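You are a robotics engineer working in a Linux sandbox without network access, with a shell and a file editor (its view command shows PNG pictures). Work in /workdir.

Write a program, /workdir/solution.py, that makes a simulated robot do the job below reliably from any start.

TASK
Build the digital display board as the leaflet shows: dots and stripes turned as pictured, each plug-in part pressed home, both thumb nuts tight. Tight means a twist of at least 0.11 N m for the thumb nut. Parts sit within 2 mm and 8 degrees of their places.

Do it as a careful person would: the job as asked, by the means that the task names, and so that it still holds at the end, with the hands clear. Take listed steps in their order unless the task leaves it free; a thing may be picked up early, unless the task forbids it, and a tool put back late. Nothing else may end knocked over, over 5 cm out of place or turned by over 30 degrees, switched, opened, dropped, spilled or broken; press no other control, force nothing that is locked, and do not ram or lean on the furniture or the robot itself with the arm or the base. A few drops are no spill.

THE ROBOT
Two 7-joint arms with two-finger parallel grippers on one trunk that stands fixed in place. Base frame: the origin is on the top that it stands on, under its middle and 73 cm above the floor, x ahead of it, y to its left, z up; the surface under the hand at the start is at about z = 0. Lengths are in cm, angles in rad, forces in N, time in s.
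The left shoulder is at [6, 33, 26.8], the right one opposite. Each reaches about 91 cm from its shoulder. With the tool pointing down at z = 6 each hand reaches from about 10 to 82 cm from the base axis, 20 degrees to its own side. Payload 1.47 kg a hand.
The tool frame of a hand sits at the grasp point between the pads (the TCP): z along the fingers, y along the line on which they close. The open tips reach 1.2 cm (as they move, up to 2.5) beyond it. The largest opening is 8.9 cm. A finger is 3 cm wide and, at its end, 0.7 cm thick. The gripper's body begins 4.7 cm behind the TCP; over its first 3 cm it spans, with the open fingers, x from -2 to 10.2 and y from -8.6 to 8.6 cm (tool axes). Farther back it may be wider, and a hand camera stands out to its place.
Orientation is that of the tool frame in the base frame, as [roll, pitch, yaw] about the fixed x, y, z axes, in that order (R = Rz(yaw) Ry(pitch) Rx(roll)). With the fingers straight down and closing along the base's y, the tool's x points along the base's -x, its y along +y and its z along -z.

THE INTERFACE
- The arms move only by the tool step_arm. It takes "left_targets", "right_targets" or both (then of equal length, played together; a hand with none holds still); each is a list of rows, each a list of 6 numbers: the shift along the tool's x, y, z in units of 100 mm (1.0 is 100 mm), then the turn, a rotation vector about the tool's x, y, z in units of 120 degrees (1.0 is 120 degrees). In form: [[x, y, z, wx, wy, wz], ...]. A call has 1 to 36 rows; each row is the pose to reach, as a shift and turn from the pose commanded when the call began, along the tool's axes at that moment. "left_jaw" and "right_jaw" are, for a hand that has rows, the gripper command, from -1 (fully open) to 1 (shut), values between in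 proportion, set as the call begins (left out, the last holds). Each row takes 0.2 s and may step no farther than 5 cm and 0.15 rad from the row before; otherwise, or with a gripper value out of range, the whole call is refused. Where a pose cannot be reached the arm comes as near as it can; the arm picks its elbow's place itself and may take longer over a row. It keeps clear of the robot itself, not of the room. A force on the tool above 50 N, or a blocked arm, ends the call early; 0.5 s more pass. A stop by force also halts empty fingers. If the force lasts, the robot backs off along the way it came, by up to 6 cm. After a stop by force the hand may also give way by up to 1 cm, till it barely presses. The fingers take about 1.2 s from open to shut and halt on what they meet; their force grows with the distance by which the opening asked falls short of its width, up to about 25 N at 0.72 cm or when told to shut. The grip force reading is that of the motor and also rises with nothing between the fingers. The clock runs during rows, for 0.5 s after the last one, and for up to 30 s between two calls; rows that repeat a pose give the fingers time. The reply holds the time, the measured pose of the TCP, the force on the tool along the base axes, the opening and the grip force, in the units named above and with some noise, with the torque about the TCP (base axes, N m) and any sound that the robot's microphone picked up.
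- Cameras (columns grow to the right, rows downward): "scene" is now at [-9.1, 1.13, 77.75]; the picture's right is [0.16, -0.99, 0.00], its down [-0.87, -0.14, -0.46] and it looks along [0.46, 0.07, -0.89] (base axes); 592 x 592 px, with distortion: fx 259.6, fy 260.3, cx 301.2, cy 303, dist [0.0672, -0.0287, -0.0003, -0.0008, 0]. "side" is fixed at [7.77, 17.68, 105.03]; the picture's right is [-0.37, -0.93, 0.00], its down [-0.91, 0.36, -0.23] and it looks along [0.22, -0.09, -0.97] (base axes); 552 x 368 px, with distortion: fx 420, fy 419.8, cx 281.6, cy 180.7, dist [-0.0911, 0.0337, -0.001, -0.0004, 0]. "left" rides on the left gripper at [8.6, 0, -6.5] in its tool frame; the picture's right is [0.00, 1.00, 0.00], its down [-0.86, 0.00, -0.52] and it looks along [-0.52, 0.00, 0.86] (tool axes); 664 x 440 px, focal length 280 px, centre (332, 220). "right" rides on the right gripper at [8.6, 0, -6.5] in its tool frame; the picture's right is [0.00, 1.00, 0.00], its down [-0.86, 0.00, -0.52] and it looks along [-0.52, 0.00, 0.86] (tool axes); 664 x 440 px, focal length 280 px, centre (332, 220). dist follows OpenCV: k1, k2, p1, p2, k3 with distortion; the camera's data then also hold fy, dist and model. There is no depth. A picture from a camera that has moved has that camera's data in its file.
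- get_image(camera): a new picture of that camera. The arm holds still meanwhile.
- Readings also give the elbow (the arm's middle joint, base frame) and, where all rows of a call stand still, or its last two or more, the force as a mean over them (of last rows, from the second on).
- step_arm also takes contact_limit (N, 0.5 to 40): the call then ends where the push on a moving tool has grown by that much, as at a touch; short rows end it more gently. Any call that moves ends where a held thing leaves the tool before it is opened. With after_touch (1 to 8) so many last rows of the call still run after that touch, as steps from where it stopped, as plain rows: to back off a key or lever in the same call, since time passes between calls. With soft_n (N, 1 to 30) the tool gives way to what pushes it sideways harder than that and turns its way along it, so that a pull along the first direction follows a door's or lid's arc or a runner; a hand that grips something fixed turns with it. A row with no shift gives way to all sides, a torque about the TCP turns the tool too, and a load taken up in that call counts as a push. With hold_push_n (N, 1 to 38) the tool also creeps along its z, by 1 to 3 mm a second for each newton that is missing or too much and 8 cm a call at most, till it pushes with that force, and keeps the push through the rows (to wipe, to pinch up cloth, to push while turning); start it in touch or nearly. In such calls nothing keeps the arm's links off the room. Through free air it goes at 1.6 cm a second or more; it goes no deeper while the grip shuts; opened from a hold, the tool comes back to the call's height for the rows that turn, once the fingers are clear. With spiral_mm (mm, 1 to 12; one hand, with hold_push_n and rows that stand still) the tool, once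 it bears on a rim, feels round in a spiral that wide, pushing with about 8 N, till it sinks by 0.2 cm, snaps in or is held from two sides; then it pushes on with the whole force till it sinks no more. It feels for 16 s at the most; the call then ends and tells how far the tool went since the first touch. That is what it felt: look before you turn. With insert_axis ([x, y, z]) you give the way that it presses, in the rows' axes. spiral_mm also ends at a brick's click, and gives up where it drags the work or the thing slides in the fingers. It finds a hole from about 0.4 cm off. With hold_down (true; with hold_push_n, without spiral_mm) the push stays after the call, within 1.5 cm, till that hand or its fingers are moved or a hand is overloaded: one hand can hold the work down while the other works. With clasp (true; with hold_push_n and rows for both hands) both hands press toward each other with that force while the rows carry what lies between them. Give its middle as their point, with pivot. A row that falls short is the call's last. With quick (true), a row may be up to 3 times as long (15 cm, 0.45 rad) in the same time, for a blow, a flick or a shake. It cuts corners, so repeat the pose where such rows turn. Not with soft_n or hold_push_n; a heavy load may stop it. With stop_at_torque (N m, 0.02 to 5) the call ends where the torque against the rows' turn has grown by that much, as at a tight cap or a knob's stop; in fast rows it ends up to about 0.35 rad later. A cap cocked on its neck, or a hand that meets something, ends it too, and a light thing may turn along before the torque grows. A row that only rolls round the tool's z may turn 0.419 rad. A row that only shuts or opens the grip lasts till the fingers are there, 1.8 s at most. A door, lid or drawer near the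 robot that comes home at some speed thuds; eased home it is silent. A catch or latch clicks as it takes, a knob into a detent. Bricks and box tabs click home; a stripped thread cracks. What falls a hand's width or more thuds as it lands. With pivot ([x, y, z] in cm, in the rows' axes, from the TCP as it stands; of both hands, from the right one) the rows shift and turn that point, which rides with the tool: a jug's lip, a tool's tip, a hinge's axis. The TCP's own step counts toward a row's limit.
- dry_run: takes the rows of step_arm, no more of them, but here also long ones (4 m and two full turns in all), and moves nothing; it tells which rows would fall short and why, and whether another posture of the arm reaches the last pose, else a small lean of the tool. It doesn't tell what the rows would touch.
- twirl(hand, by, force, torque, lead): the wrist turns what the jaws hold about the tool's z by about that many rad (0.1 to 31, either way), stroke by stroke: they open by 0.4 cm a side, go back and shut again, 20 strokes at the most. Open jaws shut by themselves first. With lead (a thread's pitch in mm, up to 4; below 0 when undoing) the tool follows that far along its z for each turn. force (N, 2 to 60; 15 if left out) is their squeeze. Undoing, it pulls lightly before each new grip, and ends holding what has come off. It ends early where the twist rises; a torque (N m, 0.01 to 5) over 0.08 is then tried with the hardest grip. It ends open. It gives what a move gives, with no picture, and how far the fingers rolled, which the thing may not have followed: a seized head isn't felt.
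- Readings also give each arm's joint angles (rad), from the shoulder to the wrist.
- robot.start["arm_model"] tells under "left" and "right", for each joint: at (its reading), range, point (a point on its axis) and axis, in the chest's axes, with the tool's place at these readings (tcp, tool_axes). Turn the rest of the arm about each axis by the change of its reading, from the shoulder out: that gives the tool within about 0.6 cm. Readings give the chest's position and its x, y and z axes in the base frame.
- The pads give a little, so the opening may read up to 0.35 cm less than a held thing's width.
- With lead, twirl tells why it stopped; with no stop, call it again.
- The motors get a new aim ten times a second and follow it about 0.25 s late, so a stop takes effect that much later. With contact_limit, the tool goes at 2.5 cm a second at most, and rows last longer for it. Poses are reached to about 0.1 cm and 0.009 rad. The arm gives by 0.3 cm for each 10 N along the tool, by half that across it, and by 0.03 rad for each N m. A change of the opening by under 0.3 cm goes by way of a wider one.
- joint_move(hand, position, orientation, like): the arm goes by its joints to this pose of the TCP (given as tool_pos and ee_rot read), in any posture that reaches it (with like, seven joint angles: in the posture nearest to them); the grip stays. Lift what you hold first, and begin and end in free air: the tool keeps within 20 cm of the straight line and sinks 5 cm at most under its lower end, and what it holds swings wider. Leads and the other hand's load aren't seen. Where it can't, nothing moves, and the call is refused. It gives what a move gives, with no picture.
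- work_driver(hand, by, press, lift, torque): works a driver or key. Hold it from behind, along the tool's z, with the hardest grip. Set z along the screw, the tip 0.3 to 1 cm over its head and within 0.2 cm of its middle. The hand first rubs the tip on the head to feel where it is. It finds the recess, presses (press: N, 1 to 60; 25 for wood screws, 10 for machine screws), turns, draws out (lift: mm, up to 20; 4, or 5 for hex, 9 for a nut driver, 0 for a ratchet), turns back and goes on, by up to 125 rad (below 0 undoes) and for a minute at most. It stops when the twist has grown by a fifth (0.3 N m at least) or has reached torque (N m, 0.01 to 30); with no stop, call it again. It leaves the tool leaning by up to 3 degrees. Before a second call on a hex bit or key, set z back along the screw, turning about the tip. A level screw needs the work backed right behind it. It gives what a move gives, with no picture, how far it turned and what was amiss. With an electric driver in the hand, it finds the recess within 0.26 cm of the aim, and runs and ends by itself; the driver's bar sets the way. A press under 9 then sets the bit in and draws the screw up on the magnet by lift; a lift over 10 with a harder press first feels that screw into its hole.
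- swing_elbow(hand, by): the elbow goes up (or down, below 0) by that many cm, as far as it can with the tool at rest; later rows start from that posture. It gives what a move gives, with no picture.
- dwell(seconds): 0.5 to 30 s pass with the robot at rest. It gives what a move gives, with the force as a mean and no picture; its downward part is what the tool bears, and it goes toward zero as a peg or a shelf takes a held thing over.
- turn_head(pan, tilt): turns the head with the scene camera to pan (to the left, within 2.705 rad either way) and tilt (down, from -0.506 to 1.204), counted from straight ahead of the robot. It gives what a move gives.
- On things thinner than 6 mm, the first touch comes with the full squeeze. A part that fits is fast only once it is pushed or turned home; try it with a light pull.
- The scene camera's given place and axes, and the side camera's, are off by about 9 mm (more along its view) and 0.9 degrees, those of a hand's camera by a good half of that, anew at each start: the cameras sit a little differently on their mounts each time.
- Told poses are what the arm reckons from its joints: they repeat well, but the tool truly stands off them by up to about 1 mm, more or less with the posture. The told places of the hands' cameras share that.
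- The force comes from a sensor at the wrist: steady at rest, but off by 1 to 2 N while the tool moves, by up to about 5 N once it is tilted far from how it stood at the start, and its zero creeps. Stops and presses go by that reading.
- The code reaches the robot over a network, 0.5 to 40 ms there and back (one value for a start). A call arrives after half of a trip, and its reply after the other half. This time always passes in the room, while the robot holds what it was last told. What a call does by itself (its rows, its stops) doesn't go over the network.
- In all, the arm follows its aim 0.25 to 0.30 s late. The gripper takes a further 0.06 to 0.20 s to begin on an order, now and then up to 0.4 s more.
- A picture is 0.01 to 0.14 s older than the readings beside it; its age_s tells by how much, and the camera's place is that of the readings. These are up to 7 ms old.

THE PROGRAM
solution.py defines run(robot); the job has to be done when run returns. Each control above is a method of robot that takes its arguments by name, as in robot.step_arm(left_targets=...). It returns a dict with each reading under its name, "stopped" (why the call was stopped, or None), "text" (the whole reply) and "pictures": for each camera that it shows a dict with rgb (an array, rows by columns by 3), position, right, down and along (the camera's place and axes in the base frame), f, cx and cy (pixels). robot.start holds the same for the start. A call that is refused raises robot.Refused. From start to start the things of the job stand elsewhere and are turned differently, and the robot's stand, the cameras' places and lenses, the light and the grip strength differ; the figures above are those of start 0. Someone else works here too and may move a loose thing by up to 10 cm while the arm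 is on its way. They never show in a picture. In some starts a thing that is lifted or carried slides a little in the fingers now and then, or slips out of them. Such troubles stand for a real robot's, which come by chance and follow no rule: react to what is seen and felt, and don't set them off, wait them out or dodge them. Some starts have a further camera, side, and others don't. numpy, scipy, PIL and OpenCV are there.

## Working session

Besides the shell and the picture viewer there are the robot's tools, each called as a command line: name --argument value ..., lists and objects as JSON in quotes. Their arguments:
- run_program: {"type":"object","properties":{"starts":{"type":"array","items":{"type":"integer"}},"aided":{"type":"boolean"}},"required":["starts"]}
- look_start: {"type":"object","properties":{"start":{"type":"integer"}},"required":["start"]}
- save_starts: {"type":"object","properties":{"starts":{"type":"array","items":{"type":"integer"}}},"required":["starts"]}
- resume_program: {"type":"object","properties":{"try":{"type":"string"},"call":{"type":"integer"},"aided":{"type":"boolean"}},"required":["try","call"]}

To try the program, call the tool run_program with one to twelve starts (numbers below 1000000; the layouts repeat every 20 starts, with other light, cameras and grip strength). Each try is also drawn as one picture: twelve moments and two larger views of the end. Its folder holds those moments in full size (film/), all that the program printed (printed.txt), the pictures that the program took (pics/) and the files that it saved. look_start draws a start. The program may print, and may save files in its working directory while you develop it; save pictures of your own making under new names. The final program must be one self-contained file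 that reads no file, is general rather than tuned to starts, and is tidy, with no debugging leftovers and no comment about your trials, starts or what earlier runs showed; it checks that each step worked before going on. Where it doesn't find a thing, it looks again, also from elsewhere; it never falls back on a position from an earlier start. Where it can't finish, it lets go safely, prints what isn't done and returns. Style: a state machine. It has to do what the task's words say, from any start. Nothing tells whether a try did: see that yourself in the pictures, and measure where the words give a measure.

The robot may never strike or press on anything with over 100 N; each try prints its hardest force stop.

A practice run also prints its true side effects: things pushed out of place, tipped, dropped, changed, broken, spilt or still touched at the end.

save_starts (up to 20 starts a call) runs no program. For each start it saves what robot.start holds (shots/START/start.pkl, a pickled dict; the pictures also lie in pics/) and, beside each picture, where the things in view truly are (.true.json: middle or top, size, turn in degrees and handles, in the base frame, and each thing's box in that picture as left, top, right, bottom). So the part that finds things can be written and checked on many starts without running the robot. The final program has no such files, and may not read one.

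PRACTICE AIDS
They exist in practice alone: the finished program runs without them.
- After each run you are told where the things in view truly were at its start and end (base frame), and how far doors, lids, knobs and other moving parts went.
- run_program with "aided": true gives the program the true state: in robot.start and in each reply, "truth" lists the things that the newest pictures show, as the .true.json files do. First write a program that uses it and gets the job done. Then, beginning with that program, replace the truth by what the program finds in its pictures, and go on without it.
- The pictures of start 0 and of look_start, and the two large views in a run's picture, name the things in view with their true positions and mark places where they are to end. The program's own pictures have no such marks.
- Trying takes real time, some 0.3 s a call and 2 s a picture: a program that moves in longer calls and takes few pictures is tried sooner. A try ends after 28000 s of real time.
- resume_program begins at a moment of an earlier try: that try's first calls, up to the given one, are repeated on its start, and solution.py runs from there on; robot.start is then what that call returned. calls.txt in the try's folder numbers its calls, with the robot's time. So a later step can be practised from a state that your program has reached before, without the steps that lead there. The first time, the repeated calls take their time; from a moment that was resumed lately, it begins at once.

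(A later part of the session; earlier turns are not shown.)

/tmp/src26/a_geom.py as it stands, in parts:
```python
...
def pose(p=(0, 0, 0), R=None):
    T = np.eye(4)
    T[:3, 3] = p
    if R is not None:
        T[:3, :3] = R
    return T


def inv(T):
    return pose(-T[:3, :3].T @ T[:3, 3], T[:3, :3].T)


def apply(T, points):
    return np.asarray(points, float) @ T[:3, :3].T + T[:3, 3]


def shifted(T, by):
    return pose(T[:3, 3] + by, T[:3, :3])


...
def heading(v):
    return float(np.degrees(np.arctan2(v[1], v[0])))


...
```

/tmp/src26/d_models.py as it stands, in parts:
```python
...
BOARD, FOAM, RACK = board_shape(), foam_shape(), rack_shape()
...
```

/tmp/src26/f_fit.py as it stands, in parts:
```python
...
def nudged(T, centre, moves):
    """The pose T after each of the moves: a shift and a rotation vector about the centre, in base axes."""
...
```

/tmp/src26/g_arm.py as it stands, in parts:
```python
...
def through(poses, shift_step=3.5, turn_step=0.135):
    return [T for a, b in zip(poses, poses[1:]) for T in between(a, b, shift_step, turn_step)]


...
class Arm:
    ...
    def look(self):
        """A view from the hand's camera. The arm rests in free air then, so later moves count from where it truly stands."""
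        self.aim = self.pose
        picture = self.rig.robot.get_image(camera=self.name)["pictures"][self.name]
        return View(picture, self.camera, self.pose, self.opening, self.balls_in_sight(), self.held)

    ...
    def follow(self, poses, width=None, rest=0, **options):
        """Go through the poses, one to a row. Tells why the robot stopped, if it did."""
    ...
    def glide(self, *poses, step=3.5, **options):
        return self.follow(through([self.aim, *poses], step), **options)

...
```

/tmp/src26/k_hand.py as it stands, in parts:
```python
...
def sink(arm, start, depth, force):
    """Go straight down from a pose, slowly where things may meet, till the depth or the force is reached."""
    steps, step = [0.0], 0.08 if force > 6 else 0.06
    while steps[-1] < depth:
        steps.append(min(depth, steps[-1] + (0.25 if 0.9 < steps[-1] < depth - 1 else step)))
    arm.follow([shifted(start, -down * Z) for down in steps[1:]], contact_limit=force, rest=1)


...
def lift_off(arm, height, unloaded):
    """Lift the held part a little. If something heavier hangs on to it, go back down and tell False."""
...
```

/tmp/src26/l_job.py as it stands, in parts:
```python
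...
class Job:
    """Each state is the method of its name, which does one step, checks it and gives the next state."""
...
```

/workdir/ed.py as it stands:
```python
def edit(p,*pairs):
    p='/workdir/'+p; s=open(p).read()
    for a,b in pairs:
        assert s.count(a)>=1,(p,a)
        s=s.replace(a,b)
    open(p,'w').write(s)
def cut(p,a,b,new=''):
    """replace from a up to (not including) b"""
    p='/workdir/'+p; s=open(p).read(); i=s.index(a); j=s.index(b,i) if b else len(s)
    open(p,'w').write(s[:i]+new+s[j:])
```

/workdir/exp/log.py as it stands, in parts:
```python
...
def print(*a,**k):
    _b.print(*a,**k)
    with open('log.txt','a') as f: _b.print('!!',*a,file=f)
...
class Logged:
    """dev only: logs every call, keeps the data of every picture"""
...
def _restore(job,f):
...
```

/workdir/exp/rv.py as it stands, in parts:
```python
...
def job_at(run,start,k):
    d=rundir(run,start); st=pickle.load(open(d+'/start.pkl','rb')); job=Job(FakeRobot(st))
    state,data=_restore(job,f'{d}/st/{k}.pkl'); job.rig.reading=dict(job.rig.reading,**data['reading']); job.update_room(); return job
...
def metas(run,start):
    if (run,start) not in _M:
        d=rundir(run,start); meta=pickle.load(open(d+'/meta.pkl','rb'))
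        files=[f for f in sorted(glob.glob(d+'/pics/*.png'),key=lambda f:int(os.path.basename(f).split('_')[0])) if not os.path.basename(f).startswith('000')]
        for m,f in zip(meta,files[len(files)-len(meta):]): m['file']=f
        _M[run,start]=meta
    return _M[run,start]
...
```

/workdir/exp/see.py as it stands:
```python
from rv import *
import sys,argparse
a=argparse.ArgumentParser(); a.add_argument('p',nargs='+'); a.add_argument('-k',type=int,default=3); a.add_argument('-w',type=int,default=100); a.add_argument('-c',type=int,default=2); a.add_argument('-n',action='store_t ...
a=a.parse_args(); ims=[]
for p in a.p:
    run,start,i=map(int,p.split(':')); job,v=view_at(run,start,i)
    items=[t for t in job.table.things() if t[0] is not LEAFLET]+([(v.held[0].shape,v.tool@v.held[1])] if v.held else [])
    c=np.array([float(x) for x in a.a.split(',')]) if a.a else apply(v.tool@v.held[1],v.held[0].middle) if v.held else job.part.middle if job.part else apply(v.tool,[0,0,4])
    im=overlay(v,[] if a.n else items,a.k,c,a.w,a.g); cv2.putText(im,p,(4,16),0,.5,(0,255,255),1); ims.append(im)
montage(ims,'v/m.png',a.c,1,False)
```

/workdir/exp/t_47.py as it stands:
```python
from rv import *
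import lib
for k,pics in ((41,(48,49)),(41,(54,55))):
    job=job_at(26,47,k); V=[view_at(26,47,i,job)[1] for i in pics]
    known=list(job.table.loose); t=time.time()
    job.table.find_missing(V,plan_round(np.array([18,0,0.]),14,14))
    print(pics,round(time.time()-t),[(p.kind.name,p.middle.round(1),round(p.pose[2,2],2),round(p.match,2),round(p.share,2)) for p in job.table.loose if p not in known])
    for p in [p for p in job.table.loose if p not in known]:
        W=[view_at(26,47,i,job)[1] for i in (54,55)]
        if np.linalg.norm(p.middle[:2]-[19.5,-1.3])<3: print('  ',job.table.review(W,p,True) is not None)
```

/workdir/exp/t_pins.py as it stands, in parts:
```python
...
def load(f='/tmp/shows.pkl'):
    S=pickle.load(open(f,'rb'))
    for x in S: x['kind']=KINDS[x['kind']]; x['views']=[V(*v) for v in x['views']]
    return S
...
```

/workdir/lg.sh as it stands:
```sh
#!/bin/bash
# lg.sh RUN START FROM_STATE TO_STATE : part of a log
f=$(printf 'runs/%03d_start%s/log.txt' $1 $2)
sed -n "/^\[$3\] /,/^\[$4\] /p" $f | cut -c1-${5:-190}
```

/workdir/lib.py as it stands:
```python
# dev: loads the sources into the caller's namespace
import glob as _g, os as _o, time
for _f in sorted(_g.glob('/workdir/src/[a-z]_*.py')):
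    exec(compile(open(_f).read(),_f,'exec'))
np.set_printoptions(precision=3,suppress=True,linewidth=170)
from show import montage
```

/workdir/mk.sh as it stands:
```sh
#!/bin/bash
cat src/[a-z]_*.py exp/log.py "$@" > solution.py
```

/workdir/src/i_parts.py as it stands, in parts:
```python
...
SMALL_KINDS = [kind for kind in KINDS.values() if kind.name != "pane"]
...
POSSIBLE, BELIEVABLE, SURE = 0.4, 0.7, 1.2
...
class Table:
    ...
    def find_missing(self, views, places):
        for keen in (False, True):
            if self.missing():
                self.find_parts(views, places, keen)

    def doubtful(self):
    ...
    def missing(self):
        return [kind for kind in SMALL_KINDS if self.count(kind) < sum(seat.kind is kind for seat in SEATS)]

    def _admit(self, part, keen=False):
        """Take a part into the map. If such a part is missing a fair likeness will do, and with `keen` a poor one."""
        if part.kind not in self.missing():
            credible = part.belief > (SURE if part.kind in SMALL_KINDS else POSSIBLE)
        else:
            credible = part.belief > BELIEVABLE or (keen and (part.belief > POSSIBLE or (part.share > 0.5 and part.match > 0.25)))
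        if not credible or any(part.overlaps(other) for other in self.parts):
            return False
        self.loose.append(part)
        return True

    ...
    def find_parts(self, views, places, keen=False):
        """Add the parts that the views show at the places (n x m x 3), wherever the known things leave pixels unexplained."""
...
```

View /workdir/v/m.png

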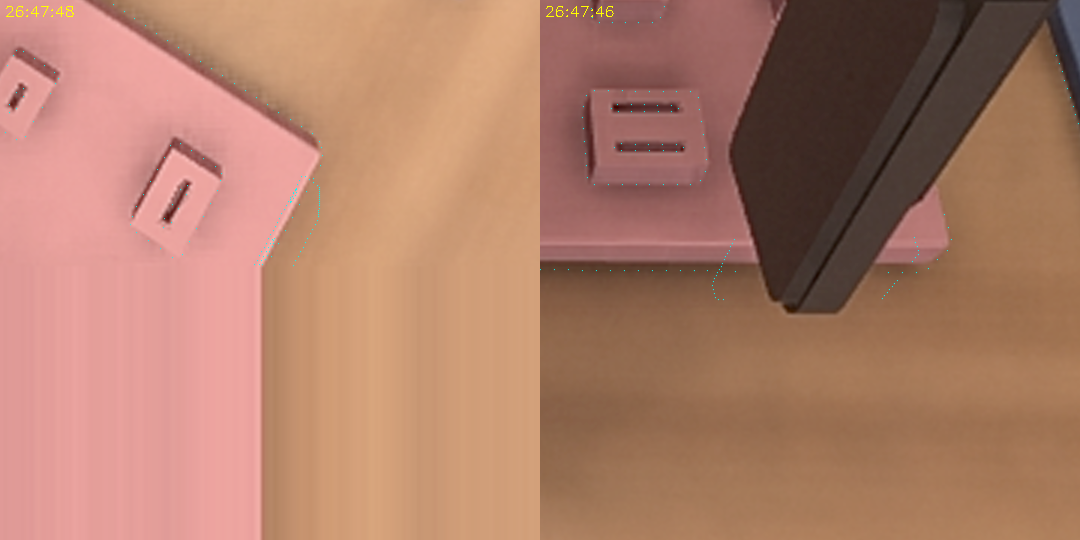

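```bash
cd /workdir && cat > /tmp/e3.py <<'E'
import sys; sys.path.insert(0,'/workdir')
from ed import *
edit('src/i_parts.py',
 ('''        if part.kind not in self.missing():
            credible = part.belief > (SURE if part.kind in SMALL_KINDS else POSSIBLE)
        else:
            credible = part.belief > BELIEVABLE or (keen and (part.belief > POSSIBLE or (part.share > 0.5 and part.match > 0.25)))
''','''        if part.kind in self.missing() or part.kind not in SMALL_KINDS:
            credible = part.belief > BELIEVABLE or (keen and (part.belief > POSSIBLE or (part.share > 0.5 and part.match > 0.25)))
        else:
            credible = part.belief > max(SURE, min([2 * SURE] + [other.belief for other in self.loose if other.kind is part.kind]))
'''),
 ('''        for keen in (False, True):
            if self.missing():
                self.find_parts(views, places, keen)
''','''        self.find_parts(views, places)
        if self.missing():
            self.find_parts(views, places, keen=True)
'''))
edit('exp/t_47.py',("known=list(job.table.loose)","job.table.loose=[p for p in job.table.loose if p.kind.name!='long chip']; known=list(job.table.loose)"))
E
python3 /tmp/e3.py; (./py exp/t_47.py; ./py exp/t_parts.py 0 1 2 3 4 5 6 7 8) > /tmp/a.txt 2>&1 & ./py exp/t_parts.py 9 10 11 12 13 14 15 16 17 18 19 > /tmp/b.txt 2>&1; wait; cat /tmp/a.txt /tmp/b.txt | cut -c1-250
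```

```text
(48, 49) 5 [('long chip', array([19.5, -1.1,  3. ]), np.float64(0.0), np.float64(0.56), np.float64(0.62))]
  . review long chip -> long chip [19.57 -1.12  2.95] up 0.00 yaw -19 m 0.9 s 0.57 l 0 moved [ 0.08 -0.02  0.  ]
   True
(54, 55) 3 [('long chip', array([19.6, -1.1,  3. ]), np.float64(-0.0), np.float64(0.89), np.float64(0.57))]
  . review long chip -> long chip [19.57 -1.12  2.95] up -0.00 yaw -19 m 0.9 s 0.57 l 0 moved [-0. -0. -0.]
   True
0 16 s min b1.7 |   extra:  [2, 1, 1]
1 19 s min b1.4 | digit->digit d=0.1 t=17/0 y=116.0/-63 m=4.5 s=0.44 0  extra:  [2, 1, 1]
2 17 s min b1.5 |   extra:  [2, 1, 1]
3 14 s min b1.4 |   extra:  [2, 1, 1]
4 16 s min b2.3 |   extra:  [2, 1, 1]
5 27 s min b1.7 |   extra:  [2, 1, 1]
6 15 s min b2.2 |   extra:  [2, 1, 1]
7 19 s min b2.2 |   extra:  [2, 1, 1]
8 16 s min b2.1 |   extra:  [2, 1, 1]
9 18 s min b1.9 |   extra:  [2, 1, 1]
10 16 s min b1.3 |   extra:  [2, 1, 1]
11 15 s min b1.6 | blue capacitor->blue capacitor d=0.1 t=0/1 y=83.0/67 m=2.9 s=0.76 1  extra:  [2, 1, 1]
12 15 s min b1.9 |   extra:  [2, 1, 1]
13 21 s min b1.8 |   extra:  [2, 1, 1]
14 18 s min b1.7 |   extra:  [2, 1, 1]
15 26 s min b1.2 |   extra: cell 35,5 m0.8 s0.46 [2, 1, 1]
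16 15 s min b1.7 |   extra:  [2, 1, 1]
17 27 s min b1.3 | long chip->long chip d=0.6 t=22/0 y=32.0/37 m=3.0 s=0.45 0 | MISS brown capacitor [34.7 27.5  2.2]  extra:  [2, 1, 1]
18 17 s min b1.8 |   extra:  [2, 1, 1]
19 18 s min b1.6 |   extra:  [2, 1, 1]
```

```bash
cd /workdir && ./lg.sh 26 57 50 64 200 | head -90; ./py exp/see.py 26:57:$(./py -c "
from rv import *
M=metas(26,57); print([i for i,m in enumerate(M) if 'brown' in m['tag'] and 'INSPECT' in m['tag']][0])") -a 34.7,27.5,2.0 -w 60 -k 6
```

```text
[50] call 201 SEARCH brown capacitor 
[51] call 201 SURVEY brown capacitor 
   #202 364 st l5 jaw=1.0 p=[42.21,2.13,12.49] F=[0.1,-0.5,0.1] w=0.0  
   #203 pic 55 left e=[ 0.11  0.05 -0.07] [4 1 3]
   #204 366 st l6 jaw=1.0 p=[42.15,17.1,12.57] F=[0.4,-0.3,0.0] w=0.0  
   #205 pic 56 left e=[0.05 0.02 0.01] [ 0  1 -2]
   #206 368 st l6 jaw=1.0 p=[42.07,31.99,12.58] F=[0.2,-0.4,0.3] w=0.0  
   #207 pic 57 left e=[-0.03 -0.09  0.02] [ 0  1 -2]
   #208 370 st l7 jaw=1.0 p=[22.59,32.76,12.46] F=[0.5,0.1,0.1] w=0.0  
   #209 pic 58 left e=[-0.01  0.01 -0.1 ] [-3  2  3]
   #210 371 st l6 jaw=1.0 p=[22.58,17.75,12.61] F=[0.2,-0.1,0.3] w=0.0  
   #211 pic 59 left e=[-0.02 -0.    0.05] [ 0 -1  1]
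   #212 373 jo l0 dq=0.04 p=[21.68,9.21,13.87] F=[0.2,-0.3,0.3] w=0.0  
   #213 374 jo l0 dq=0.21 p=[20.05,2.01,12.54] F=[-0.1,-0.2,0.3] w=0.0  
   #214 375 st l3 jaw=1.0 p=[20.06,2.06,12.54] F=[0.1,-0.2,0.3] w=0.0  
   #215 pic 60 left e=[-0.04 -0.02 -0.02] [2 1 2]
   #216 377 jo l0 dq=0.05 p=[33.54,21.02,23.65] F=[0.4,-0.5,-0.1] w=0.0  
   #217 379 jo l0 dq=0.05 p=[30.01,39.08,25.83] F=[0.5,-0.4,-0.1] w=0.0  
   #218 382 st r12 jaw=1.0 p=[43.89,-10.98,12.53] F=[-0.6,-0.9,0.3] w=0.0  
   #219 pic 61 right e=[ 0.02 -0.1  -0.03] [ 2 -1 -1]
   #220 384 st r6 jaw=1.0 p=[43.88,-25.85,12.62] F=[-0.7,-0.5,0.2] w=0.0  
   #221 pic 62 right e=[0.01 0.03 0.06] [-1  0  0]
   #222 386 st r6 jaw=1.0 p=[43.91,-40.91,12.57] F=[-0.5,-0.7,0.3] w=0.0  
   #223 pic 63 right e=[ 0.04 -0.03  0.01] [-1  0  0]
   #224 388 st r7 jaw=1.0 p=[24.35,-41.59,12.6] F=[-0.4,-0.9,0.0] w=0.0  
   #225 pic 64 right e=[-0.03 -0.04  0.04] [0 1 5]
   #226 390 st r6 jaw=1.0 p=[26.97,-25.83,12.59] F=[-0.5,-0.6,-0.1] w=0.0  
   #227 pic 65 right e=[0.08 0.05 0.03] [2 5 0]
   #228 392 st r6 jaw=1.0 p=[26.89,-10.92,12.48] F=[-0.7,-0.6,0.3] w=0.0  
   #229 pic 66 right e=[ 0.   -0.04 -0.08] [-1 -4 -2]
[52] call 229 CHOOSE brown capacitor 
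[53] call 229 INSPECT brown capacitor 
   #230 415 jo r0 dq=0.01 p=[33.12,-23.94,19.32] F=[-0.9,-0.5,0.3] w=0.0  
   #231 416 jo r0 dq=0.01 p=[30.04,-41.99,26.07] F=[-0.6,-0.5,0.7] w=0.0  
   #232 418 jo l0 dq=0.00 p=[33.32,35.39,20.09] F=[0.3,0.0,0.3] w=0.0  
   #233 420 jo l0 dq=0.01 p=[34.16,35.02,10.94] F=[0.2,0.0,0.0] w=0.0  
   #234 422 st l4 jaw=-1.0 p=[34.14,35.03,7.31] F=[0.0,-0.1,0.4] w=8.87  
   #235 pic 67 left e=[-0.02  0.04  0.01] [ 0  0 -2]
   #236 424 st l4  p=[27.37,29.05,7.28] F=[0.5,0.2,0.3] w=8.87  
   #237 pic 68 left e=[ 0.   -0.03 -0.02] [ 0  0 -2]
  . review brown capacitor -> brown capacitor [34.72 27.51  2.39] up 1.00 yaw -178 m 2.1 s 0.61 l 1 moved [-0.03  0.06  0.01]
[54] call 237 PLAN brown capacitor 
[55] call 237 PICK brown capacitor left cost 1.6 w 1.0 gap 0.45 151/4/-0 > -120/0/0 seats=True at [34.6 27.6  1.1]
   #238 426 st l2  p=[27.41,29.02,10.99] F=[0.4,-0.1,0.0] w=8.87  
   #239 430 jo l0 dq=0.01 p=[34.83,27.43,10.97] F=[0.0,0.1,0.1] w=8.87  
   #240 433 st l4 jaw=0.57 p=[34.85,27.43,7.46] F=[0.5,-0.1,0.3] w=1.93  
   #241 434 st l3 lim=6 p=[34.82,27.43,6.48] F=[0.6,-0.1,0.5] w=1.93  
   #242 435 st l3  p=[34.83,27.43,6.5] F=[0.5,-0.2,0.4] w=1.93  
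   #243 pic 69 left e=[-0.01 -0.03 -0.04] [ 0 -1 -2]
  . track [-0.06 -0.02  0.  ] m 1.2 s 0.52
   #244 438 st l10 lim=4 p=[34.84,27.51,4.33] F=[0.2,0.2,0.5] w=1.93  
   #245 439 st l2 jaw=1.0 p=[34.85,27.51,4.34] F=[0.2,0.1,0.7] w=1.01  
   #246 441 st l7  p=[34.83,27.5,6.86] F=[0.3,0.0,-1.5] w=1.01  
[56] call 246 SHOW brown capacitor 
   #247 445 st l16  p=[36.05,3.35,18.98] F=[0.1,0.3,-1.3] w=0.95  
   #248 447 jo r0 dq=0.01 p=[28.13,-23.02,20.2] F=[-0.7,-1.0,0.4] w=0.0  
   #249 448 jo r0 dq=0.00 p=[27.65,-10.15,19.29] F=[-0.1,-0.9,1.0] w=0.0  
   #250 450 jo r0 dq=0.01 p=[30.75,-5.31,14.78] F=[-0.7,-0.9,0.4] w=0.0  
   #251 453 st r3 jaw=-1.0 p=[30.8,-5.31,14.8] F=[-0.7,-0.6,0.3] w=8.84  
   #252 454 st r3  p=[30.71,-0.1,13.7] F=[-0.7,-2.4,1.0] w=8.87  
   #253 pic 70 right e=[-0.04 -0.09  0.03] [ 0 -1 -4]
   #254 455 st r3  p=[30.87,-0.89,13.68] F=[-1.3,-2.4,0.6] w=8.87  
   #255 pic 71 right e=[0.03 0.04 0.01] [-6 -1  3]
   #256 457 st r5  p=[32.68,-4.65,14.1] F=[-0.7,-0.6,0.4] w=8.84  
   #257 pic 72 right e=[-0.01  0.03 -0.11] [6 1 1]
   #258 459 st r7  p=[36.07,-5.36,13.79] F=[-0.8,-0.8,0.2] w=8.84  
   #259 pic 73 right e=[0.01 0.02 0.  ] [-2  2  6]
   #260 462 jo r0 dq=0.01 p=[41.34,-2.34,31.09] F=[-0.4,-0.8,0.4] w=8.84  
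   #261 466 jo r0 dq=0.10 p=[39.45,-4.67,14.2] F=[-0.5,-1.0,0.4] w=8.84  
   #262 467 st r3  p=[39.45,-4.67,14.22] F=[-0.6,-1.0,0.3] w=8.84  
   #263 pic 74 right e=[0.03 0.01 0.01] [ 4 -2 -2]
   #264 471 jo r0 dq=0.04 p=[40.1,-3.48,30.6] F=[-0.5,-0.7,0.3] w=8.84  
   #265 474 jo r0 dq=0.11 p=[30.73,-5.38,14.83] F=[-0.7,-0.8,0.4] w=8.84  
   #266 475 st r3  p=[30.76,-5.37,14.85] F=[-0.5,-0.8,0.3] w=8.84  
   #267 477 jo r0 dq=0.02 p=[27.62,-10.34,19.02] F=[-0.6,-0.9,0.6] w=8.84  
   #268 478 jo r0 dq=0.00 p=[28.12,-23.29,20.08] F=[-0.7,-0.8,0.4] w=8.84  
   #269 480 jo r0 dq=0.01 p=[30.05,-42.02,26.12] F=[-1.0,-0.9,0.5] w=8.84  
  . pins (np.int64(53), np.int64(-90)) [[-0.1, -0.12, 0.0], [-0.34, 0.22, 0.0]] [0.01 0.01]
!! brown capacitor: the pins don't show where they should be
[57] call 269 RECOVER brown capacitor 
[58] call 269 SET_DOWN brown capacitor 
   #270 486 st l24  p=[40.9,37.3,9.38] F=[0.4,-0.6,-1.2] w=0.95  
   #271 487 st l4  p=[41.5,41.56,8.2] F=[0.4,-0.3,-1.3] w=0.95  
   #272 490 st l10 lim=6 p=[41.44,41.53,4.94] F=[0.5,-0.1,0.1] w=1.01 row 9: touch 
!! brown capacitor: the left arm did not get through: stopped in row 9 (left hand): the force on the tool changed by as much as was asked; the commanded pose now lies on the row's line, as far along a
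[59] call 272 RECOVER brown capacitor 
[60] call 272 SET_DOWN brown capacitor 
   #273 494 st l16  p=[41.45,41.58,8.27] F=[0.1,-0.1,-1.1] w=1.01  
   #274 496 st l10 lim=6 p=[41.56,41.6,4.88] F=[0.8,-0.1,0.7] w=1.01 row 9: touch 
!! brown capacitor: the left arm did not get through: stopped in row 9 (left hand): the force on the tool changed by as much as was asked; the commanded pose now lies on the row's line, as far along a
```

View /workdir/v/m.png

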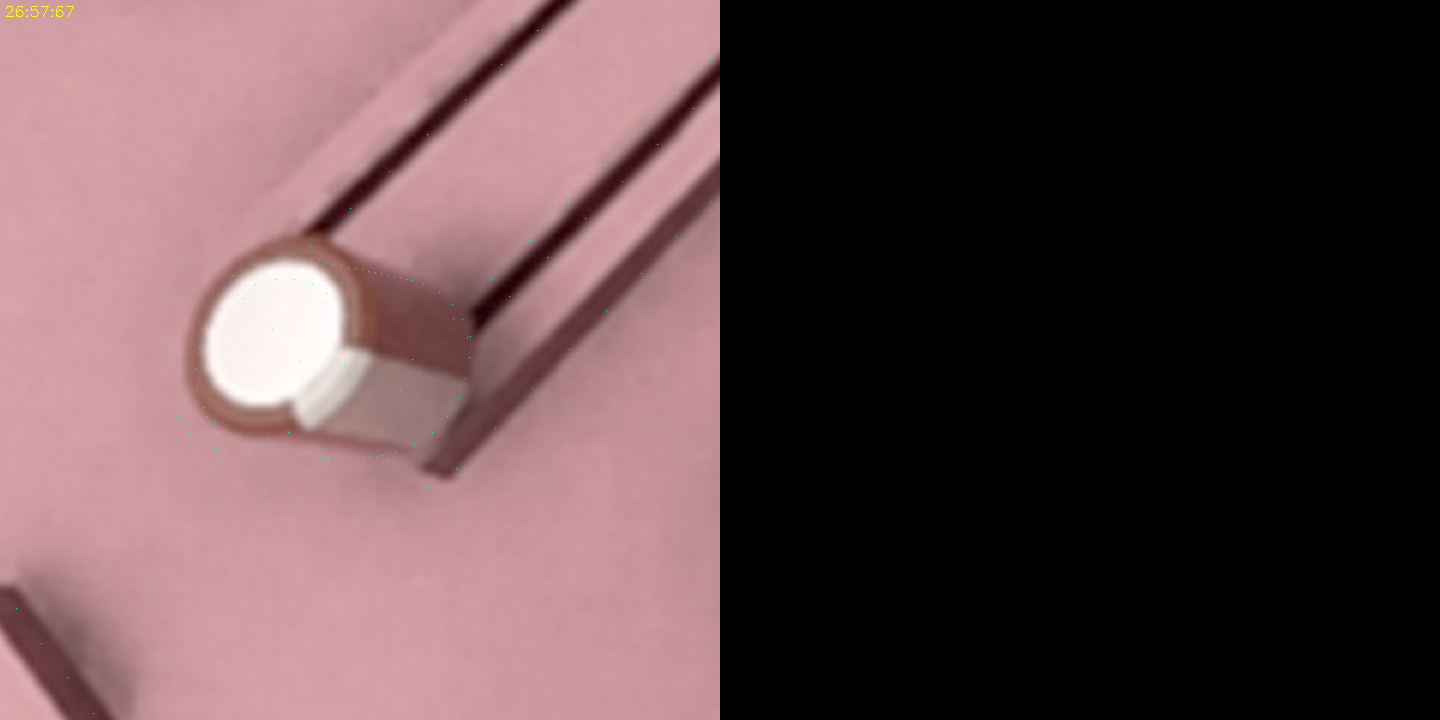

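```bash
cd /workdir && ./py - <<'E'
import json,glob
for s in (17,117,237,5057):
    seen={}
    for f in glob.glob(f'shots/{s}/pics/*.true.json')+glob.glob(f'shots/{s}/*.true.json'):
        d=json.load(open(f))
        for x in (d if isinstance(d,list) else d.get('things',[])):
            if 'capac' in x['name'] or 'foam' in x['name']: seen[x['name']]={k:v for k,v in x.items() if k not in('box','name')}
    print(s,seen)
E
```

```text
17 {'blue capacitor': {'centre': [35.3, 38.6, 0.7], 'size': [1.3, 1.3, 2.7], 'yaw': -9.0, 'tilt': 90, 'foot_top_z': [-0.2, 1.6]}, 'brown capacitor': {'centre': [34.7, 27.5, 2.2], 'size': [1.0, 1.0, 2.1], 'yaw': -177.0, 'tilt': 5, 'foot_top_z': [1.1, 3.3]}}
117 {'blue capacitor': {'centre': [35.3, 38.6, 0.7], 'size': [1.3, 1.3, 2.7], 'yaw': -9.0, 'tilt': 90, 'foot_top_z': [-0.2, 1.6]}, 'brown capacitor': {'centre': [34.7, 27.5, 2.2], 'size': [1.0, 1.0, 2.1], 'yaw': -177.0, 'tilt': 5, 'foot_top_z': [1.1, 3.3]}}
237 {'blue capacitor': {'centre': [35.3, 38.6, 0.7], 'size': [1.3, 1.3, 2.7], 'yaw': -9.0, 'tilt': 90, 'foot_top_z': [-0.2, 1.6]}, 'brown capacitor': {'centre': [34.7, 27.5, 2.2], 'size': [1.0, 1.0, 2.1], 'yaw': -177.0, 'tilt': 5, 'foot_top_z': [1.1, 3.3]}}
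5057 {'blue capacitor': {'centre': [35.3, 38.6, 0.7], 'size': [1.3, 1.3, 2.7], 'yaw': -9.0, 'tilt': 90, 'foot_top_z': [-0.2, 1.6]}, 'brown capacitor': {'centre': [34.7, 27.5, 2.2], 'size': [1.0, 1.0, 2.1], 'yaw': -177.0, 'tilt': 5, 'foot_top_z': [1.1, 3.3]}}
```

```bash
cd /workdir && cat > /tmp/t.py <<'E'
from rv import *
job=job_at(26,57,55); F=job.table.fixtures[FOAM]; p=job.part
L=inv(F)@p.pose; print(F[:3,3],heading(F[:3,0]),L.round(2),heading(L[:3,0]))
print([apply(L,x.corners.mean(0)).round(2) for x in p.kind.pins])
E
./py /tmp/t.py; sed -n 240,250p runs/026_start57/calls.txt | cut -c1-120
```

```text
[34.68  27.284  0.   ] -89.81260052984946 [[ 0.02  1.    0.03 -0.27]
 [-1.    0.02  0.06 -0.04]
 [ 0.06 -0.03  1.    1.06]
 [ 0.    0.    0.    1.  ]] -88.66563232374102
[array([-0.26,  0.15,  1.33]), array([-0.26, -0.2 ,  1.35])]
240 432.7 s step_arm
241 433.9 s step_arm
242 435.0 s step_arm
243 435.1 s get_image
244 437.7 s step_arm
245 439.2 s step_arm
246 441.2 s step_arm
247 445.2 s step_arm
248 446.9 s joint_move
249 448.5 s joint_move
250 450.0 s joint_move
```

```bash
cd /workdir && cat > exp/o.py <<'E'
def run(robot):
    cv2.setNumThreads(1)
    rb=Logged(robot); job=rb.job=Job(rb); rb.state=0
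    _restore(job,'/workdir/runs/026_start57/st/55.pkl')
    arm=job.rig.arms['left']; arm.aim=arm.pose; job.rig.busy=arm
    home=arm.aim; foot=job.part.pose[:3,3]+0.55*Z; un=0.6
    def test(name):
        ok=lift_off(arm,0.7,un); print(name,ok,arm.force,arm.torque,arm.opening); arm.look()
        return ok
    def rock(axis,deg):
        T=nudged(home,foot,np.r_[0,0,0,np.radians(deg)*axis])[0]
        arm.follow(through([arm.aim,T],0.3,0.06),rest=2); print('  rock',axis.round(1),deg,arm.force,arm.torque,arm.opening); arm.look()
        arm.follow(through([arm.aim,home],0.3,0.06),rest=2)
    if test('plain'): return
    for deg in (25,50):
        rock(Z,deg); rock(Z,-deg)
        if test(f'twist {deg}'): return
    for deg in (12,25):
        for ax in (0,1):
            rock(home[:3,ax],deg); rock(home[:3,ax],-deg)
            if test(f'rock {ax} {deg}'): return
E
./mk.sh exp/o.py
```

```text
(no output)
```

resume_program --try "026_start57" --call 245 --aided true

```text
start 57: the program ran to its end; ended at 518 s after 49 calls; force stops 0; side effects: d small can is still touched; picture: runs/027_start57/film.png
truly, at the start (base frame, cm): coin cell middle [21.3, -30.8, 2.0], turned -106.0 degrees; white spacer middle [47.2, -2.9, 0.9], turned -91.0 degrees; white spacer middle [23.9, -17.3, 1.9], turned 96.0 degrees; red window pane middle [31.4, -28.2, 2.1], turned -106.0 degrees; digit module middle [43.6, 39.9, 0.7], turned -13.0 degrees; digit module middle [30.5, 38.9, 0.7], turned 23.0 degrees; digit module middle [32.4, 14.8, 0.9], turned -174.0 degrees; digit module middle [43.5, 25.0, 0.7], turned -91.0 degrees; colon module middle [20.4, 9.4, 0.7], turned 97.0 degrees; long chip middle [42.5, 32.1, 1.1], turned 32.0 degrees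; short chip middle [45.8, 6.4, 0.5], turned 27.0 degrees; blue capacitor middle [35.3, 38.6, 0.7], turned -9.0 degrees; brown capacitor middle [34.7, 27.5, 2.2], turned -177.0 degrees; orange relay middle [23.3, 24.7, 1.0], turned -55.0 degrees; buzzer module middle [22.1, 33.3, 0.8], turned 58.0 degrees; white fuse middle [22.6, -26.1, 2.0], turned -106.0 degrees
truly, at the end (base frame, cm): coin cell middle [21.3, -30.8, 2.0], turned -106.0 degrees; white spacer middle [47.2, -2.9, 0.9], turned -91.0 degrees; white spacer middle [23.9, -17.3, 1.9], turned 96.0 degrees; red window pane middle [31.4, -28.2, 2.1], turned -106.0 degrees; digit module middle [36.3, 7.4, 2.4], turned -90.0 degrees; digit module middle [36.3, 0.1, 2.4], turned -90.0 degrees; digit module middle [36.3, 4.5, 2.4], turned -90.0 degrees; digit module middle [36.3, -2.8, 2.4], turned -90.0 degrees; colon module middle [36.3, 2.2, 2.4], turned -90.0 degrees; long chip middle [31.8, 7.5, 2.2], turned -90.0 degrees; short chip middle [31.8, 2.7, 2.3], turned -90.0 degrees; blue capacitor middle [34.5, 40.0, 0.7], turned 171.0 degrees; brown capacitor middle [34.1, 27.9, 2.6], turned 169.0 degrees; orange relay middle [23.2, 24.8, 1.0], turned -51.0 degrees; buzzer module middle [22.1, 33.3, 0.8], turned 58.0 degrees; white fuse middle [22.6, -26.1, 2.0], turned -106.0 degrees
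plain False [ 0.6 -0.2 -0.3] [0.03 0.07 0.01] 1.01
  rock [0. 0. 1.] 25 [ 0.7 -0.2  0.5] [ 0.05  0.03 -0.06] 0.95
  rock [0. 0. 1.] -25 [ 0.1 -0.8  0. ] [0.05 0.06 0.07] 0.95
twist 25 False [ 0.7 -0.3  0. ] [0.07 0.05 0.01] 0.95
  rock [0. 0. 1.] 50 [ 0.9  0.1 -0.3] [ 0.08  0.09 -0.04] 1.01
  rock [0. 0. 1.] -50 [-0.5  0.1  0.5] [0.02 0.08 0.03] 0.95
twist 50 False [ 0.6 -0.9  0.2] [0.09 0.06 0.  ] 0.95
  rock [-0.9  0.5  0.1] 12 [-0.9 -2.3  4. ] [ 0.26  0.03 -0.01] 1.01
  rock [-0.9  0.5  0.1] -12 [ 1.6 -0.9  4.5] [-0.09  0.14  0.05] 1.01
rock 0 12 False [ 0.2 -0.3  0.3] [0.05 0.03 0.01] 0.95
  rock [ 0.5  0.9 -0. ] 12 [ 0.4  0.  -1. ] [0.02 0.05 0.01] 0.95
  rock [ 0.5  0.9 -0. ] -12 [ 1.4 -2.6  2.8] [0.04 0.04 0.01] 0.95
rock 1 12 False [ 0.3 -0.3  0.3] [0.06 0.02 0.01] 0.95
  rock [-0.9  0.5  0.1] 25 [ 0.5 -0.4  8.3] [ 0.09  0.11 -0.03] 0.95
  rock [-0.9  0.5  0.1] -25 [ 2.7 -0.6 11.7] [ 0.14  0.   -0.03] 0.95
rock 0 25 True [0.3 0.  0.1] [-0.02  0.05  0.01] 0.95
```

```bash
cd /workdir && ./py - <<'E'
import glob,cv2,numpy as np,os
f=sorted(glob.glob('runs/027_start57/pics/*left.png'),key=lambda f:int(os.path.basename(f).split('_')[0])); print(len(f))
ims=[cv2.imread(x)[150:440,150:520] for x in f[-18:]]
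sel=[ims[i] for i in (1,2,3,4,7,10,13,14,15,16,17)]+[0*ims[0]]
cv2.imwrite('v/m.png',np.vstack([np.hstack(sel[i:i+4]) for i in (0,4,8)]))
E
```

```text
17Traceback (most recent call last):
  File "<stdin>", line 4, in <module>
IndexError: list index out of range
```

View /workdir/v/m.png

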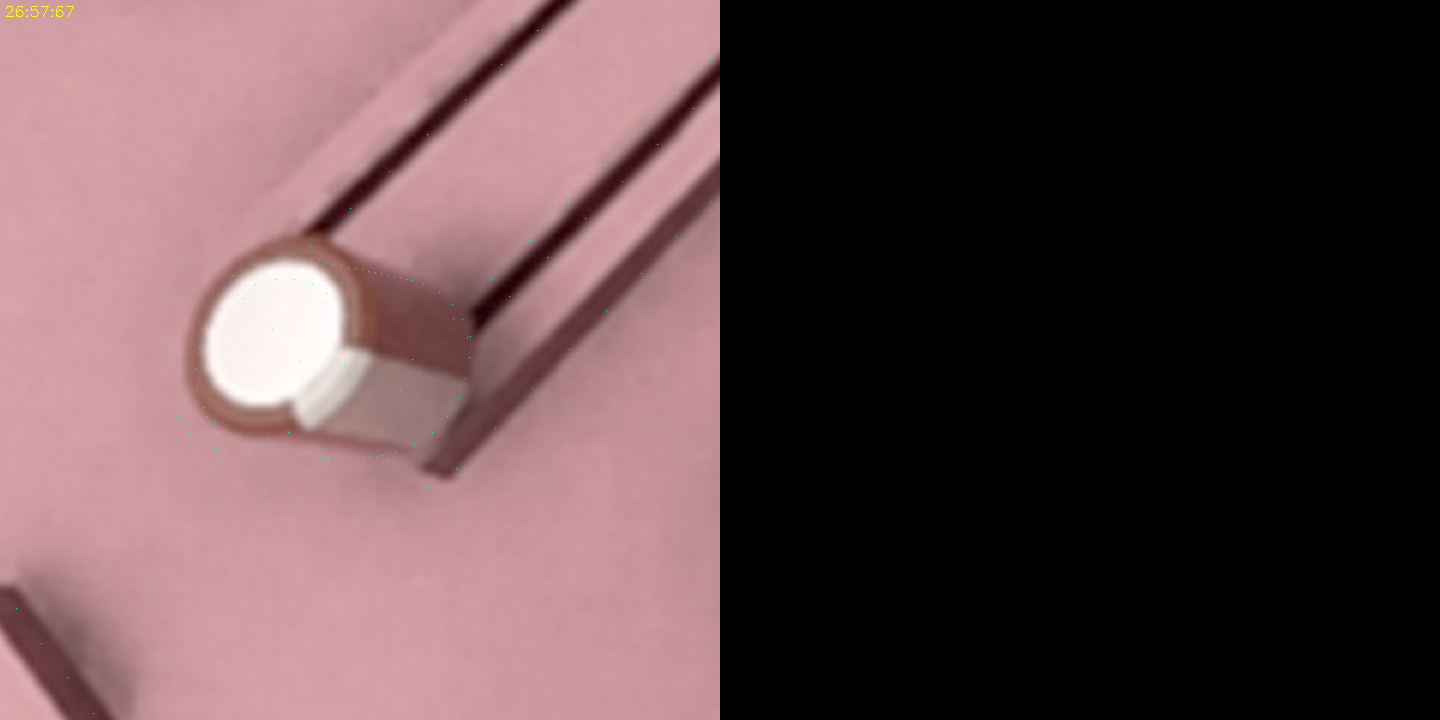

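```bash
cd /workdir && ./py - <<'E'
import glob,cv2,numpy as np,os
f=sorted(glob.glob('runs/027_start57/pics/*left.png'),key=lambda f:int(os.path.basename(f).split('_')[0])); print(len(f))
ims=[cv2.imread(x)[140:440,130:530] for x in f]
sel=[ims[i] for i in (1,2,3,4,14,16)]
cv2.imwrite('v/m.png',np.vstack([np.hstack(sel[i:i+3]) for i in (0,3)]))
E
```

```text
17
```

View /workdir/v/m.png

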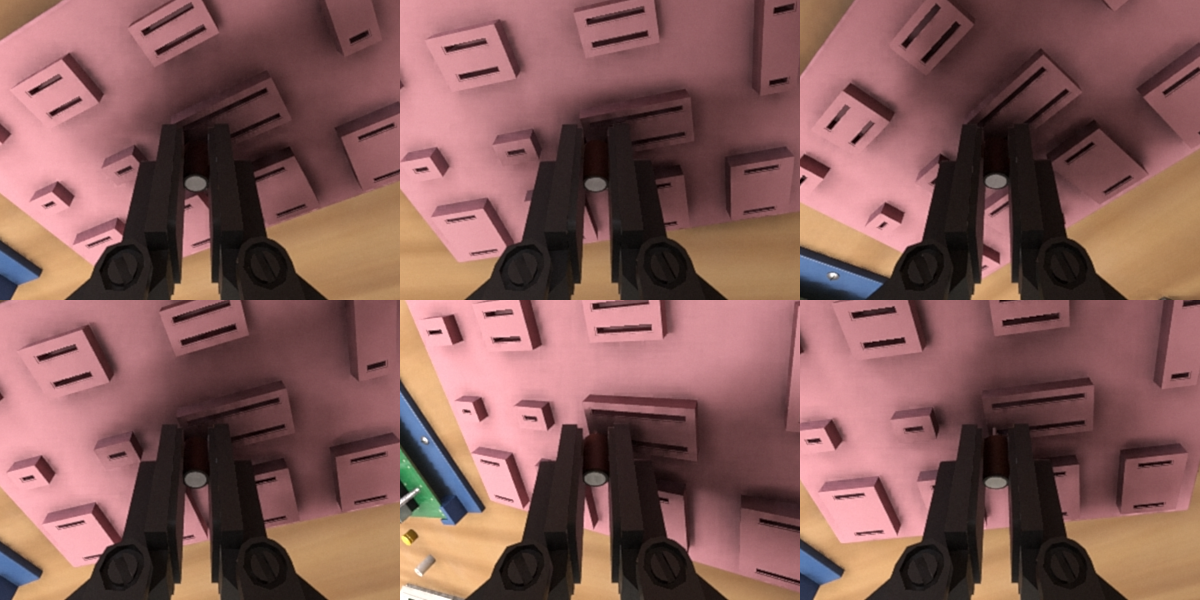

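```bash
cd /workdir && cat > exp/o.py <<'E'
def run(robot):
    cv2.setNumThreads(1)
    rb=Logged(robot); job=rb.job=Job(rb); rb.state=0
    _restore(job,'/workdir/runs/026_start57/st/55.pkl')
    arm=job.rig.arms['left']; arm.aim=arm.pose; job.rig.busy=arm
    home=arm.aim; foot=job.part.pose[:3,3]+0.55*Z; un=0.6
    def test(name):
        arm.glide(shifted(home,1.2*Z),step=0.3,rest=4); f=arm.force; arm.look(); print(name,f,arm.torque,arm.opening)
        if un-f[2]<0.6: return True
        sink(arm,arm.aim,1.2,4)
    def rock(axis,deg):
        T=nudged(home,foot,np.r_[0,0,0,np.radians(deg)*axis])[0]
        s=arm.follow(through([arm.aim,T],0.3,0.06),rest=2,contact_limit=15); print('  rock',axis.round(1),deg,arm.force,arm.torque,arm.opening,s and s[:30])
        arm.follow(through([arm.aim,home],0.3,0.06),rest=2)
    if test('plain'): return
    for deg in (25,35):
        for ax in (0,1):
            rock(home[:3,ax],deg); rock(home[:3,ax],-deg)
            if test(f'rock {ax} {deg}'): return
E
./mk.sh exp/o.py
```

```text
(no output)
```

resume_program --try "026_start57" --call 245

```text
start 57: the program ran to its end; ended at 477 s after 18 calls; force stops 0; side effects: d small can is still touched; picture: runs/028_start57/film.png
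truly, at the start (base frame, cm): coin cell middle [21.3, -30.8, 2.0], turned -106.0 degrees; white spacer middle [47.2, -2.9, 0.9], turned -91.0 degrees; white spacer middle [23.9, -17.3, 1.9], turned 96.0 degrees; red window pane middle [31.4, -28.2, 2.1], turned -106.0 degrees; digit module middle [43.6, 39.9, 0.7], turned -13.0 degrees; digit module middle [30.5, 38.9, 0.7], turned 23.0 degrees; digit module middle [32.4, 14.8, 0.9], turned -174.0 degrees; digit module middle [43.5, 25.0, 0.7], turned -91.0 degrees; colon module middle [20.4, 9.4, 0.7], turned 97.0 degrees; long chip middle [42.5, 32.1, 1.1], turned 32.0 degrees; short chip middle [45.8, 6.4, 0.5], turned 27.0 degrees; blue capacitor middle [35.3, 38.6, 0.7], turned -9.0 degrees; brown capacitor middle [34.7, 27.5, 2.2], turned -177.0 degrees; orange relay middle [23.3, 24.7, 1.0], turned -55.0 degrees; buzzer module middle [22.1, 33.3, 0.8], turned 58.0 degrees; white fuse middle [22.6, -26.1, 2.0], turned -106.0 degrees
truly, at the end (base frame, cm): coin cell middle [21.3, -30.8, 2.0], turned -106.0 degrees; white spacer middle [47.2, -2.9, 0.9], turned -91.0 degrees; white spacer middle [23.9, -17.3, 1.9], turned 96.0 degrees; red window pane middle [31.4, -28.2, 2.1], turned -106.0 degrees; digit module middle [36.3, 7.4, 2.4], turned -90.0 degrees; digit module middle [36.3, 0.1, 2.4], turned -90.0 degrees; digit module middle [36.3, 4.5, 2.4], turned -90.0 degrees; digit module middle [36.3, -2.8, 2.4], turned -90.0 degrees; colon module middle [36.3, 2.2, 2.4], turned -90.0 degrees; long chip middle [31.8, 7.5, 2.2], turned -90.0 degrees; short chip middle [31.8, 2.7, 2.3], turned -90.0 degrees; blue capacitor middle [35.3, 38.6, 0.7], turned -9.0 degrees; brown capacitor middle [34.6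, 27.6, 3.4], turned -158.0 degrees; orange relay middle [23.3, 24.7, 1.0], turned -55.0 degrees; buzzer module middle [22.1, 33.3, 0.8], turned 58.0 degrees; white fuse middle [22.6, -26.1, 2.0], turned -106.0 degrees
plain [ 0.1 -0.1 -1.5] [0.01 0.03 0.  ] 1.01
  rock [-0.9  0.5  0.1] 25 [ 0.8 -1.2  1.4] [ 0.07  0.07 -0.04] 1.04 stopped in row 9 (left hand): 
  rock [-0.9  0.5  0.1] -25 [ 1.  -2.9  4.4] [0.   0.07 0.02] 1.01 None
rock 0 25 [ 0.3  0.  -0.2] [-0.01  0.07  0.  ] 1.01
  rock [ 0.5  0.9 -0. ] 25 [ 0.  -0.7  5.8] [0.08 0.15 0.  ] 1.01 None
  rock [ 0.5  0.9 -0. ] -25 [-3.4 -0.6 17.7] [-0.05  0.14 -0.02] 0.95 None
rock 1 25 [ 0.4 -0.2  0.1] [0.02 0.08 0.01] 0.95
```

```bash
cd /workdir && ./py - <<'E'
import glob,cv2,numpy as np,os
f=sorted(glob.glob('runs/028_start57/pics/*left.png'),key=lambda f:int(os.path.basename(f).split('_')[0])); print(len(f))
ims=[cv2.imread(x)[140:440,130:530] for x in f]
cv2.imwrite('v/m.png',np.hstack(ims[-3:]))
E
```

```text
4
```

View /workdir/v/m.png

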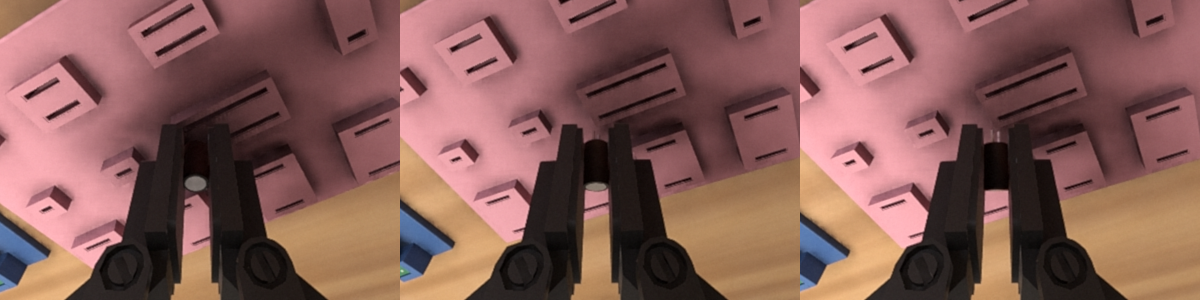

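```bash
cd /workdir && grep -H -B1 "\. load" runs/02[3-6]_*/log.txt | grep -v "^--" | cut -c1-130 | tail -40; grep -n '!!' runs/026_start41/log.txt runs/026_start120/log.txt runs/026_start59/log.txt | cut -c1-150
```

```text
runs/024_start30/log.txt-   #186 329 st l6  p=[28.5,-5.78,5.7] F=[-0.2,0.0,0.3] w=1.57  
runs/024_start30/log.txt:  . load 0.1
runs/024_start30/log.txt-   #217 384 st l6  p=[28.48,-6.05,5.99] F=[-0.1,-0.2,0.2] w=1.57  
runs/024_start30/log.txt:  . load 0.1
runs/024_start33/log.txt-   #183 344 st l6  p=[28.37,-9.44,5.34] F=[-0.2,0.1,-0.1] w=1.59  
runs/024_start33/log.txt:  . load 0.0
runs/024_start34/log.txt-   #199 335 st l6  p=[30.91,4.38,5.48] F=[0.1,-0.3,0.8] w=1.6  
runs/024_start34/log.txt:  . load -0.6
runs/026_start41/log.txt-   #164 297 st r6  p=[31.29,-7.4,5.84] F=[0.9,0.5,-1.1] w=3.4  
runs/026_start41/log.txt:  . load 1.4
runs/026_start41/log.txt-   #184 325 st l6  p=[31.36,-7.23,5.91] F=[-0.2,0.1,-1.2] w=3.4  
runs/026_start41/log.txt:  . load 1.2
runs/026_start41/log.txt-   #198 343 st l6  p=[31.33,-7.09,5.95] F=[-0.2,0.0,-1.3] w=3.4  
runs/026_start41/log.txt:  . load 1.1
runs/026_start41/log.txt-   #212 362 st l6  p=[31.4,-6.95,5.94] F=[-0.2,0.2,-0.2] w=3.4  
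runs/026_start41/log.txt:  . load 0.2
runs/026_start41/log.txt-   #808 1353 st l6  p=[23.67,3.37,6.17] F=[0.4,-0.4,-0.5] w=1.52  
runs/026_start41/log.txt:  . load 0.1
runs/026_start59/log.txt-   #136 261 st l6  p=[39.65,2.33,4.79] F=[-0.7,-0.2,0.2] w=2.48  
runs/026_start59/log.txt:  . load 0.4
runs/026_start41/log.txt:200:!! digit 4: the part lies beside its seat
runs/026_start41/log.txt:223:!! digit 4: the part is fast in the board
runs/026_start41/log.txt:252:!! digit 4: the part is fast in the board
runs/026_start41/log.txt:275:!! digit 4: the part is fast in the board
runs/026_start41/log.txt:347:!! colon: the left arm did not get through: stopped in row 10 (left hand): the force on the tool changed by as much as wa
runs/026_start41/log.txt:437:!! colon: the part slipped out of the fingers
runs/026_start41/log.txt:603:!! brown capacitor: the left arm finds no free way to [14.3 19.7  7.6]
runs/026_start41/log.txt:624:!! brown capacitor: the left arm finds no free way to [14.4 20.2  7.6]
runs/026_start41/log.txt:653:!! brown capacitor: there is no way to take hold of the part
runs/026_start41/log.txt:664:!! brown capacitor: there is no way to take hold of the part
runs/026_start41/log.txt:791:!! blue capacitor: the part slipped out of the fingers
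runs/026_start41/log.txt:856:!! blue capacitor: the pins point the wrong way for this grip
runs/026_start41/log.txt:987:!! buzzer: the pins point the wrong way for this grip
runs/026_start41/log.txt:1072:!! relay: the part slipped out of the fingers
runs/026_start41/log.txt:1123:!! fuse: the left arm did not get through: it fell short
runs/026_start41/log.txt:1165:!! cell: the left arm did not get through: it fell short
runs/026_start41/log.txt:1170:!! cell: the left arm did not get through: it fell short
runs/026_start41/log.txt:1344:!! right spacer: the right arm finds no free way to [ 30.8 -11.5   8. ]
runs/026_start41/log.txt:1520:!! The board is built.
runs/026_start120/log.txt:313:!! brown capacitor: the part slipped out of the fingers
runs/026_start120/log.txt:330:!! brown capacitor: no brown capacitor is in sight
runs/026_start120/log.txt:491:!! brown capacitor: the pins don't show where they should be
runs/026_start120/log.txt:550:!! brown capacitor: the pins don't show where they should be
runs/026_start120/log.txt:780:!! buzzer: the pins point the wrong way for this grip
runs/026_start120/log.txt:1272:!! The board is built.
runs/026_start59/log.txt:121:!! digit 2: the part slipped out of the fingers
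runs/026_start59/log.txt:151:!! digit 2: the part slipped out of the fingers
runs/026_start59/log.txt:239:!! digit 3: the left arm reaches none of the places that it should go to
runs/026_start59/log.txt:373:!! digit 4: no digit is in sight
runs/026_start59/log.txt:647:!! brown capacitor: there is no way to take hold of the part
runs/026_start59/log.txt:658:!! brown capacitor: there is no way to take hold of the part
runs/026_start59/log.txt:669:!! brown capacitor: there is no way to take hold of the part
runs/026_start59/log.txt:680:!! brown capacitor: there is no way to take hold of the part
runs/026_start59/log.txt:691:!! brown capacitor: there is no way to take hold of the part
runs/026_start59/log.txt:702:!! brown capacitor: there is no way to take hold of the part
runs/026_start59/log.txt:713:!! brown capacitor: there is no way to take hold of the part
runs/026_start59/log.txt:724:!! brown capacitor: there is no way to take hold of the part
runs/026_start59/log.txt:735:!! brown capacitor: there is no way to take hold of the part
runs/026_start59/log.txt:746:!! brown capacitor: there is no way to take hold of the part
runs/026_start59/log.txt:757:!! brown capacitor: there is no way to take hold of the part
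runs/026_start59/log.txt:769:!! Not done: brown capacitor, blue capacitor, buzzer, relay, fuse, cell, red cap, yellow cap, left spacer, right spacer, 
```

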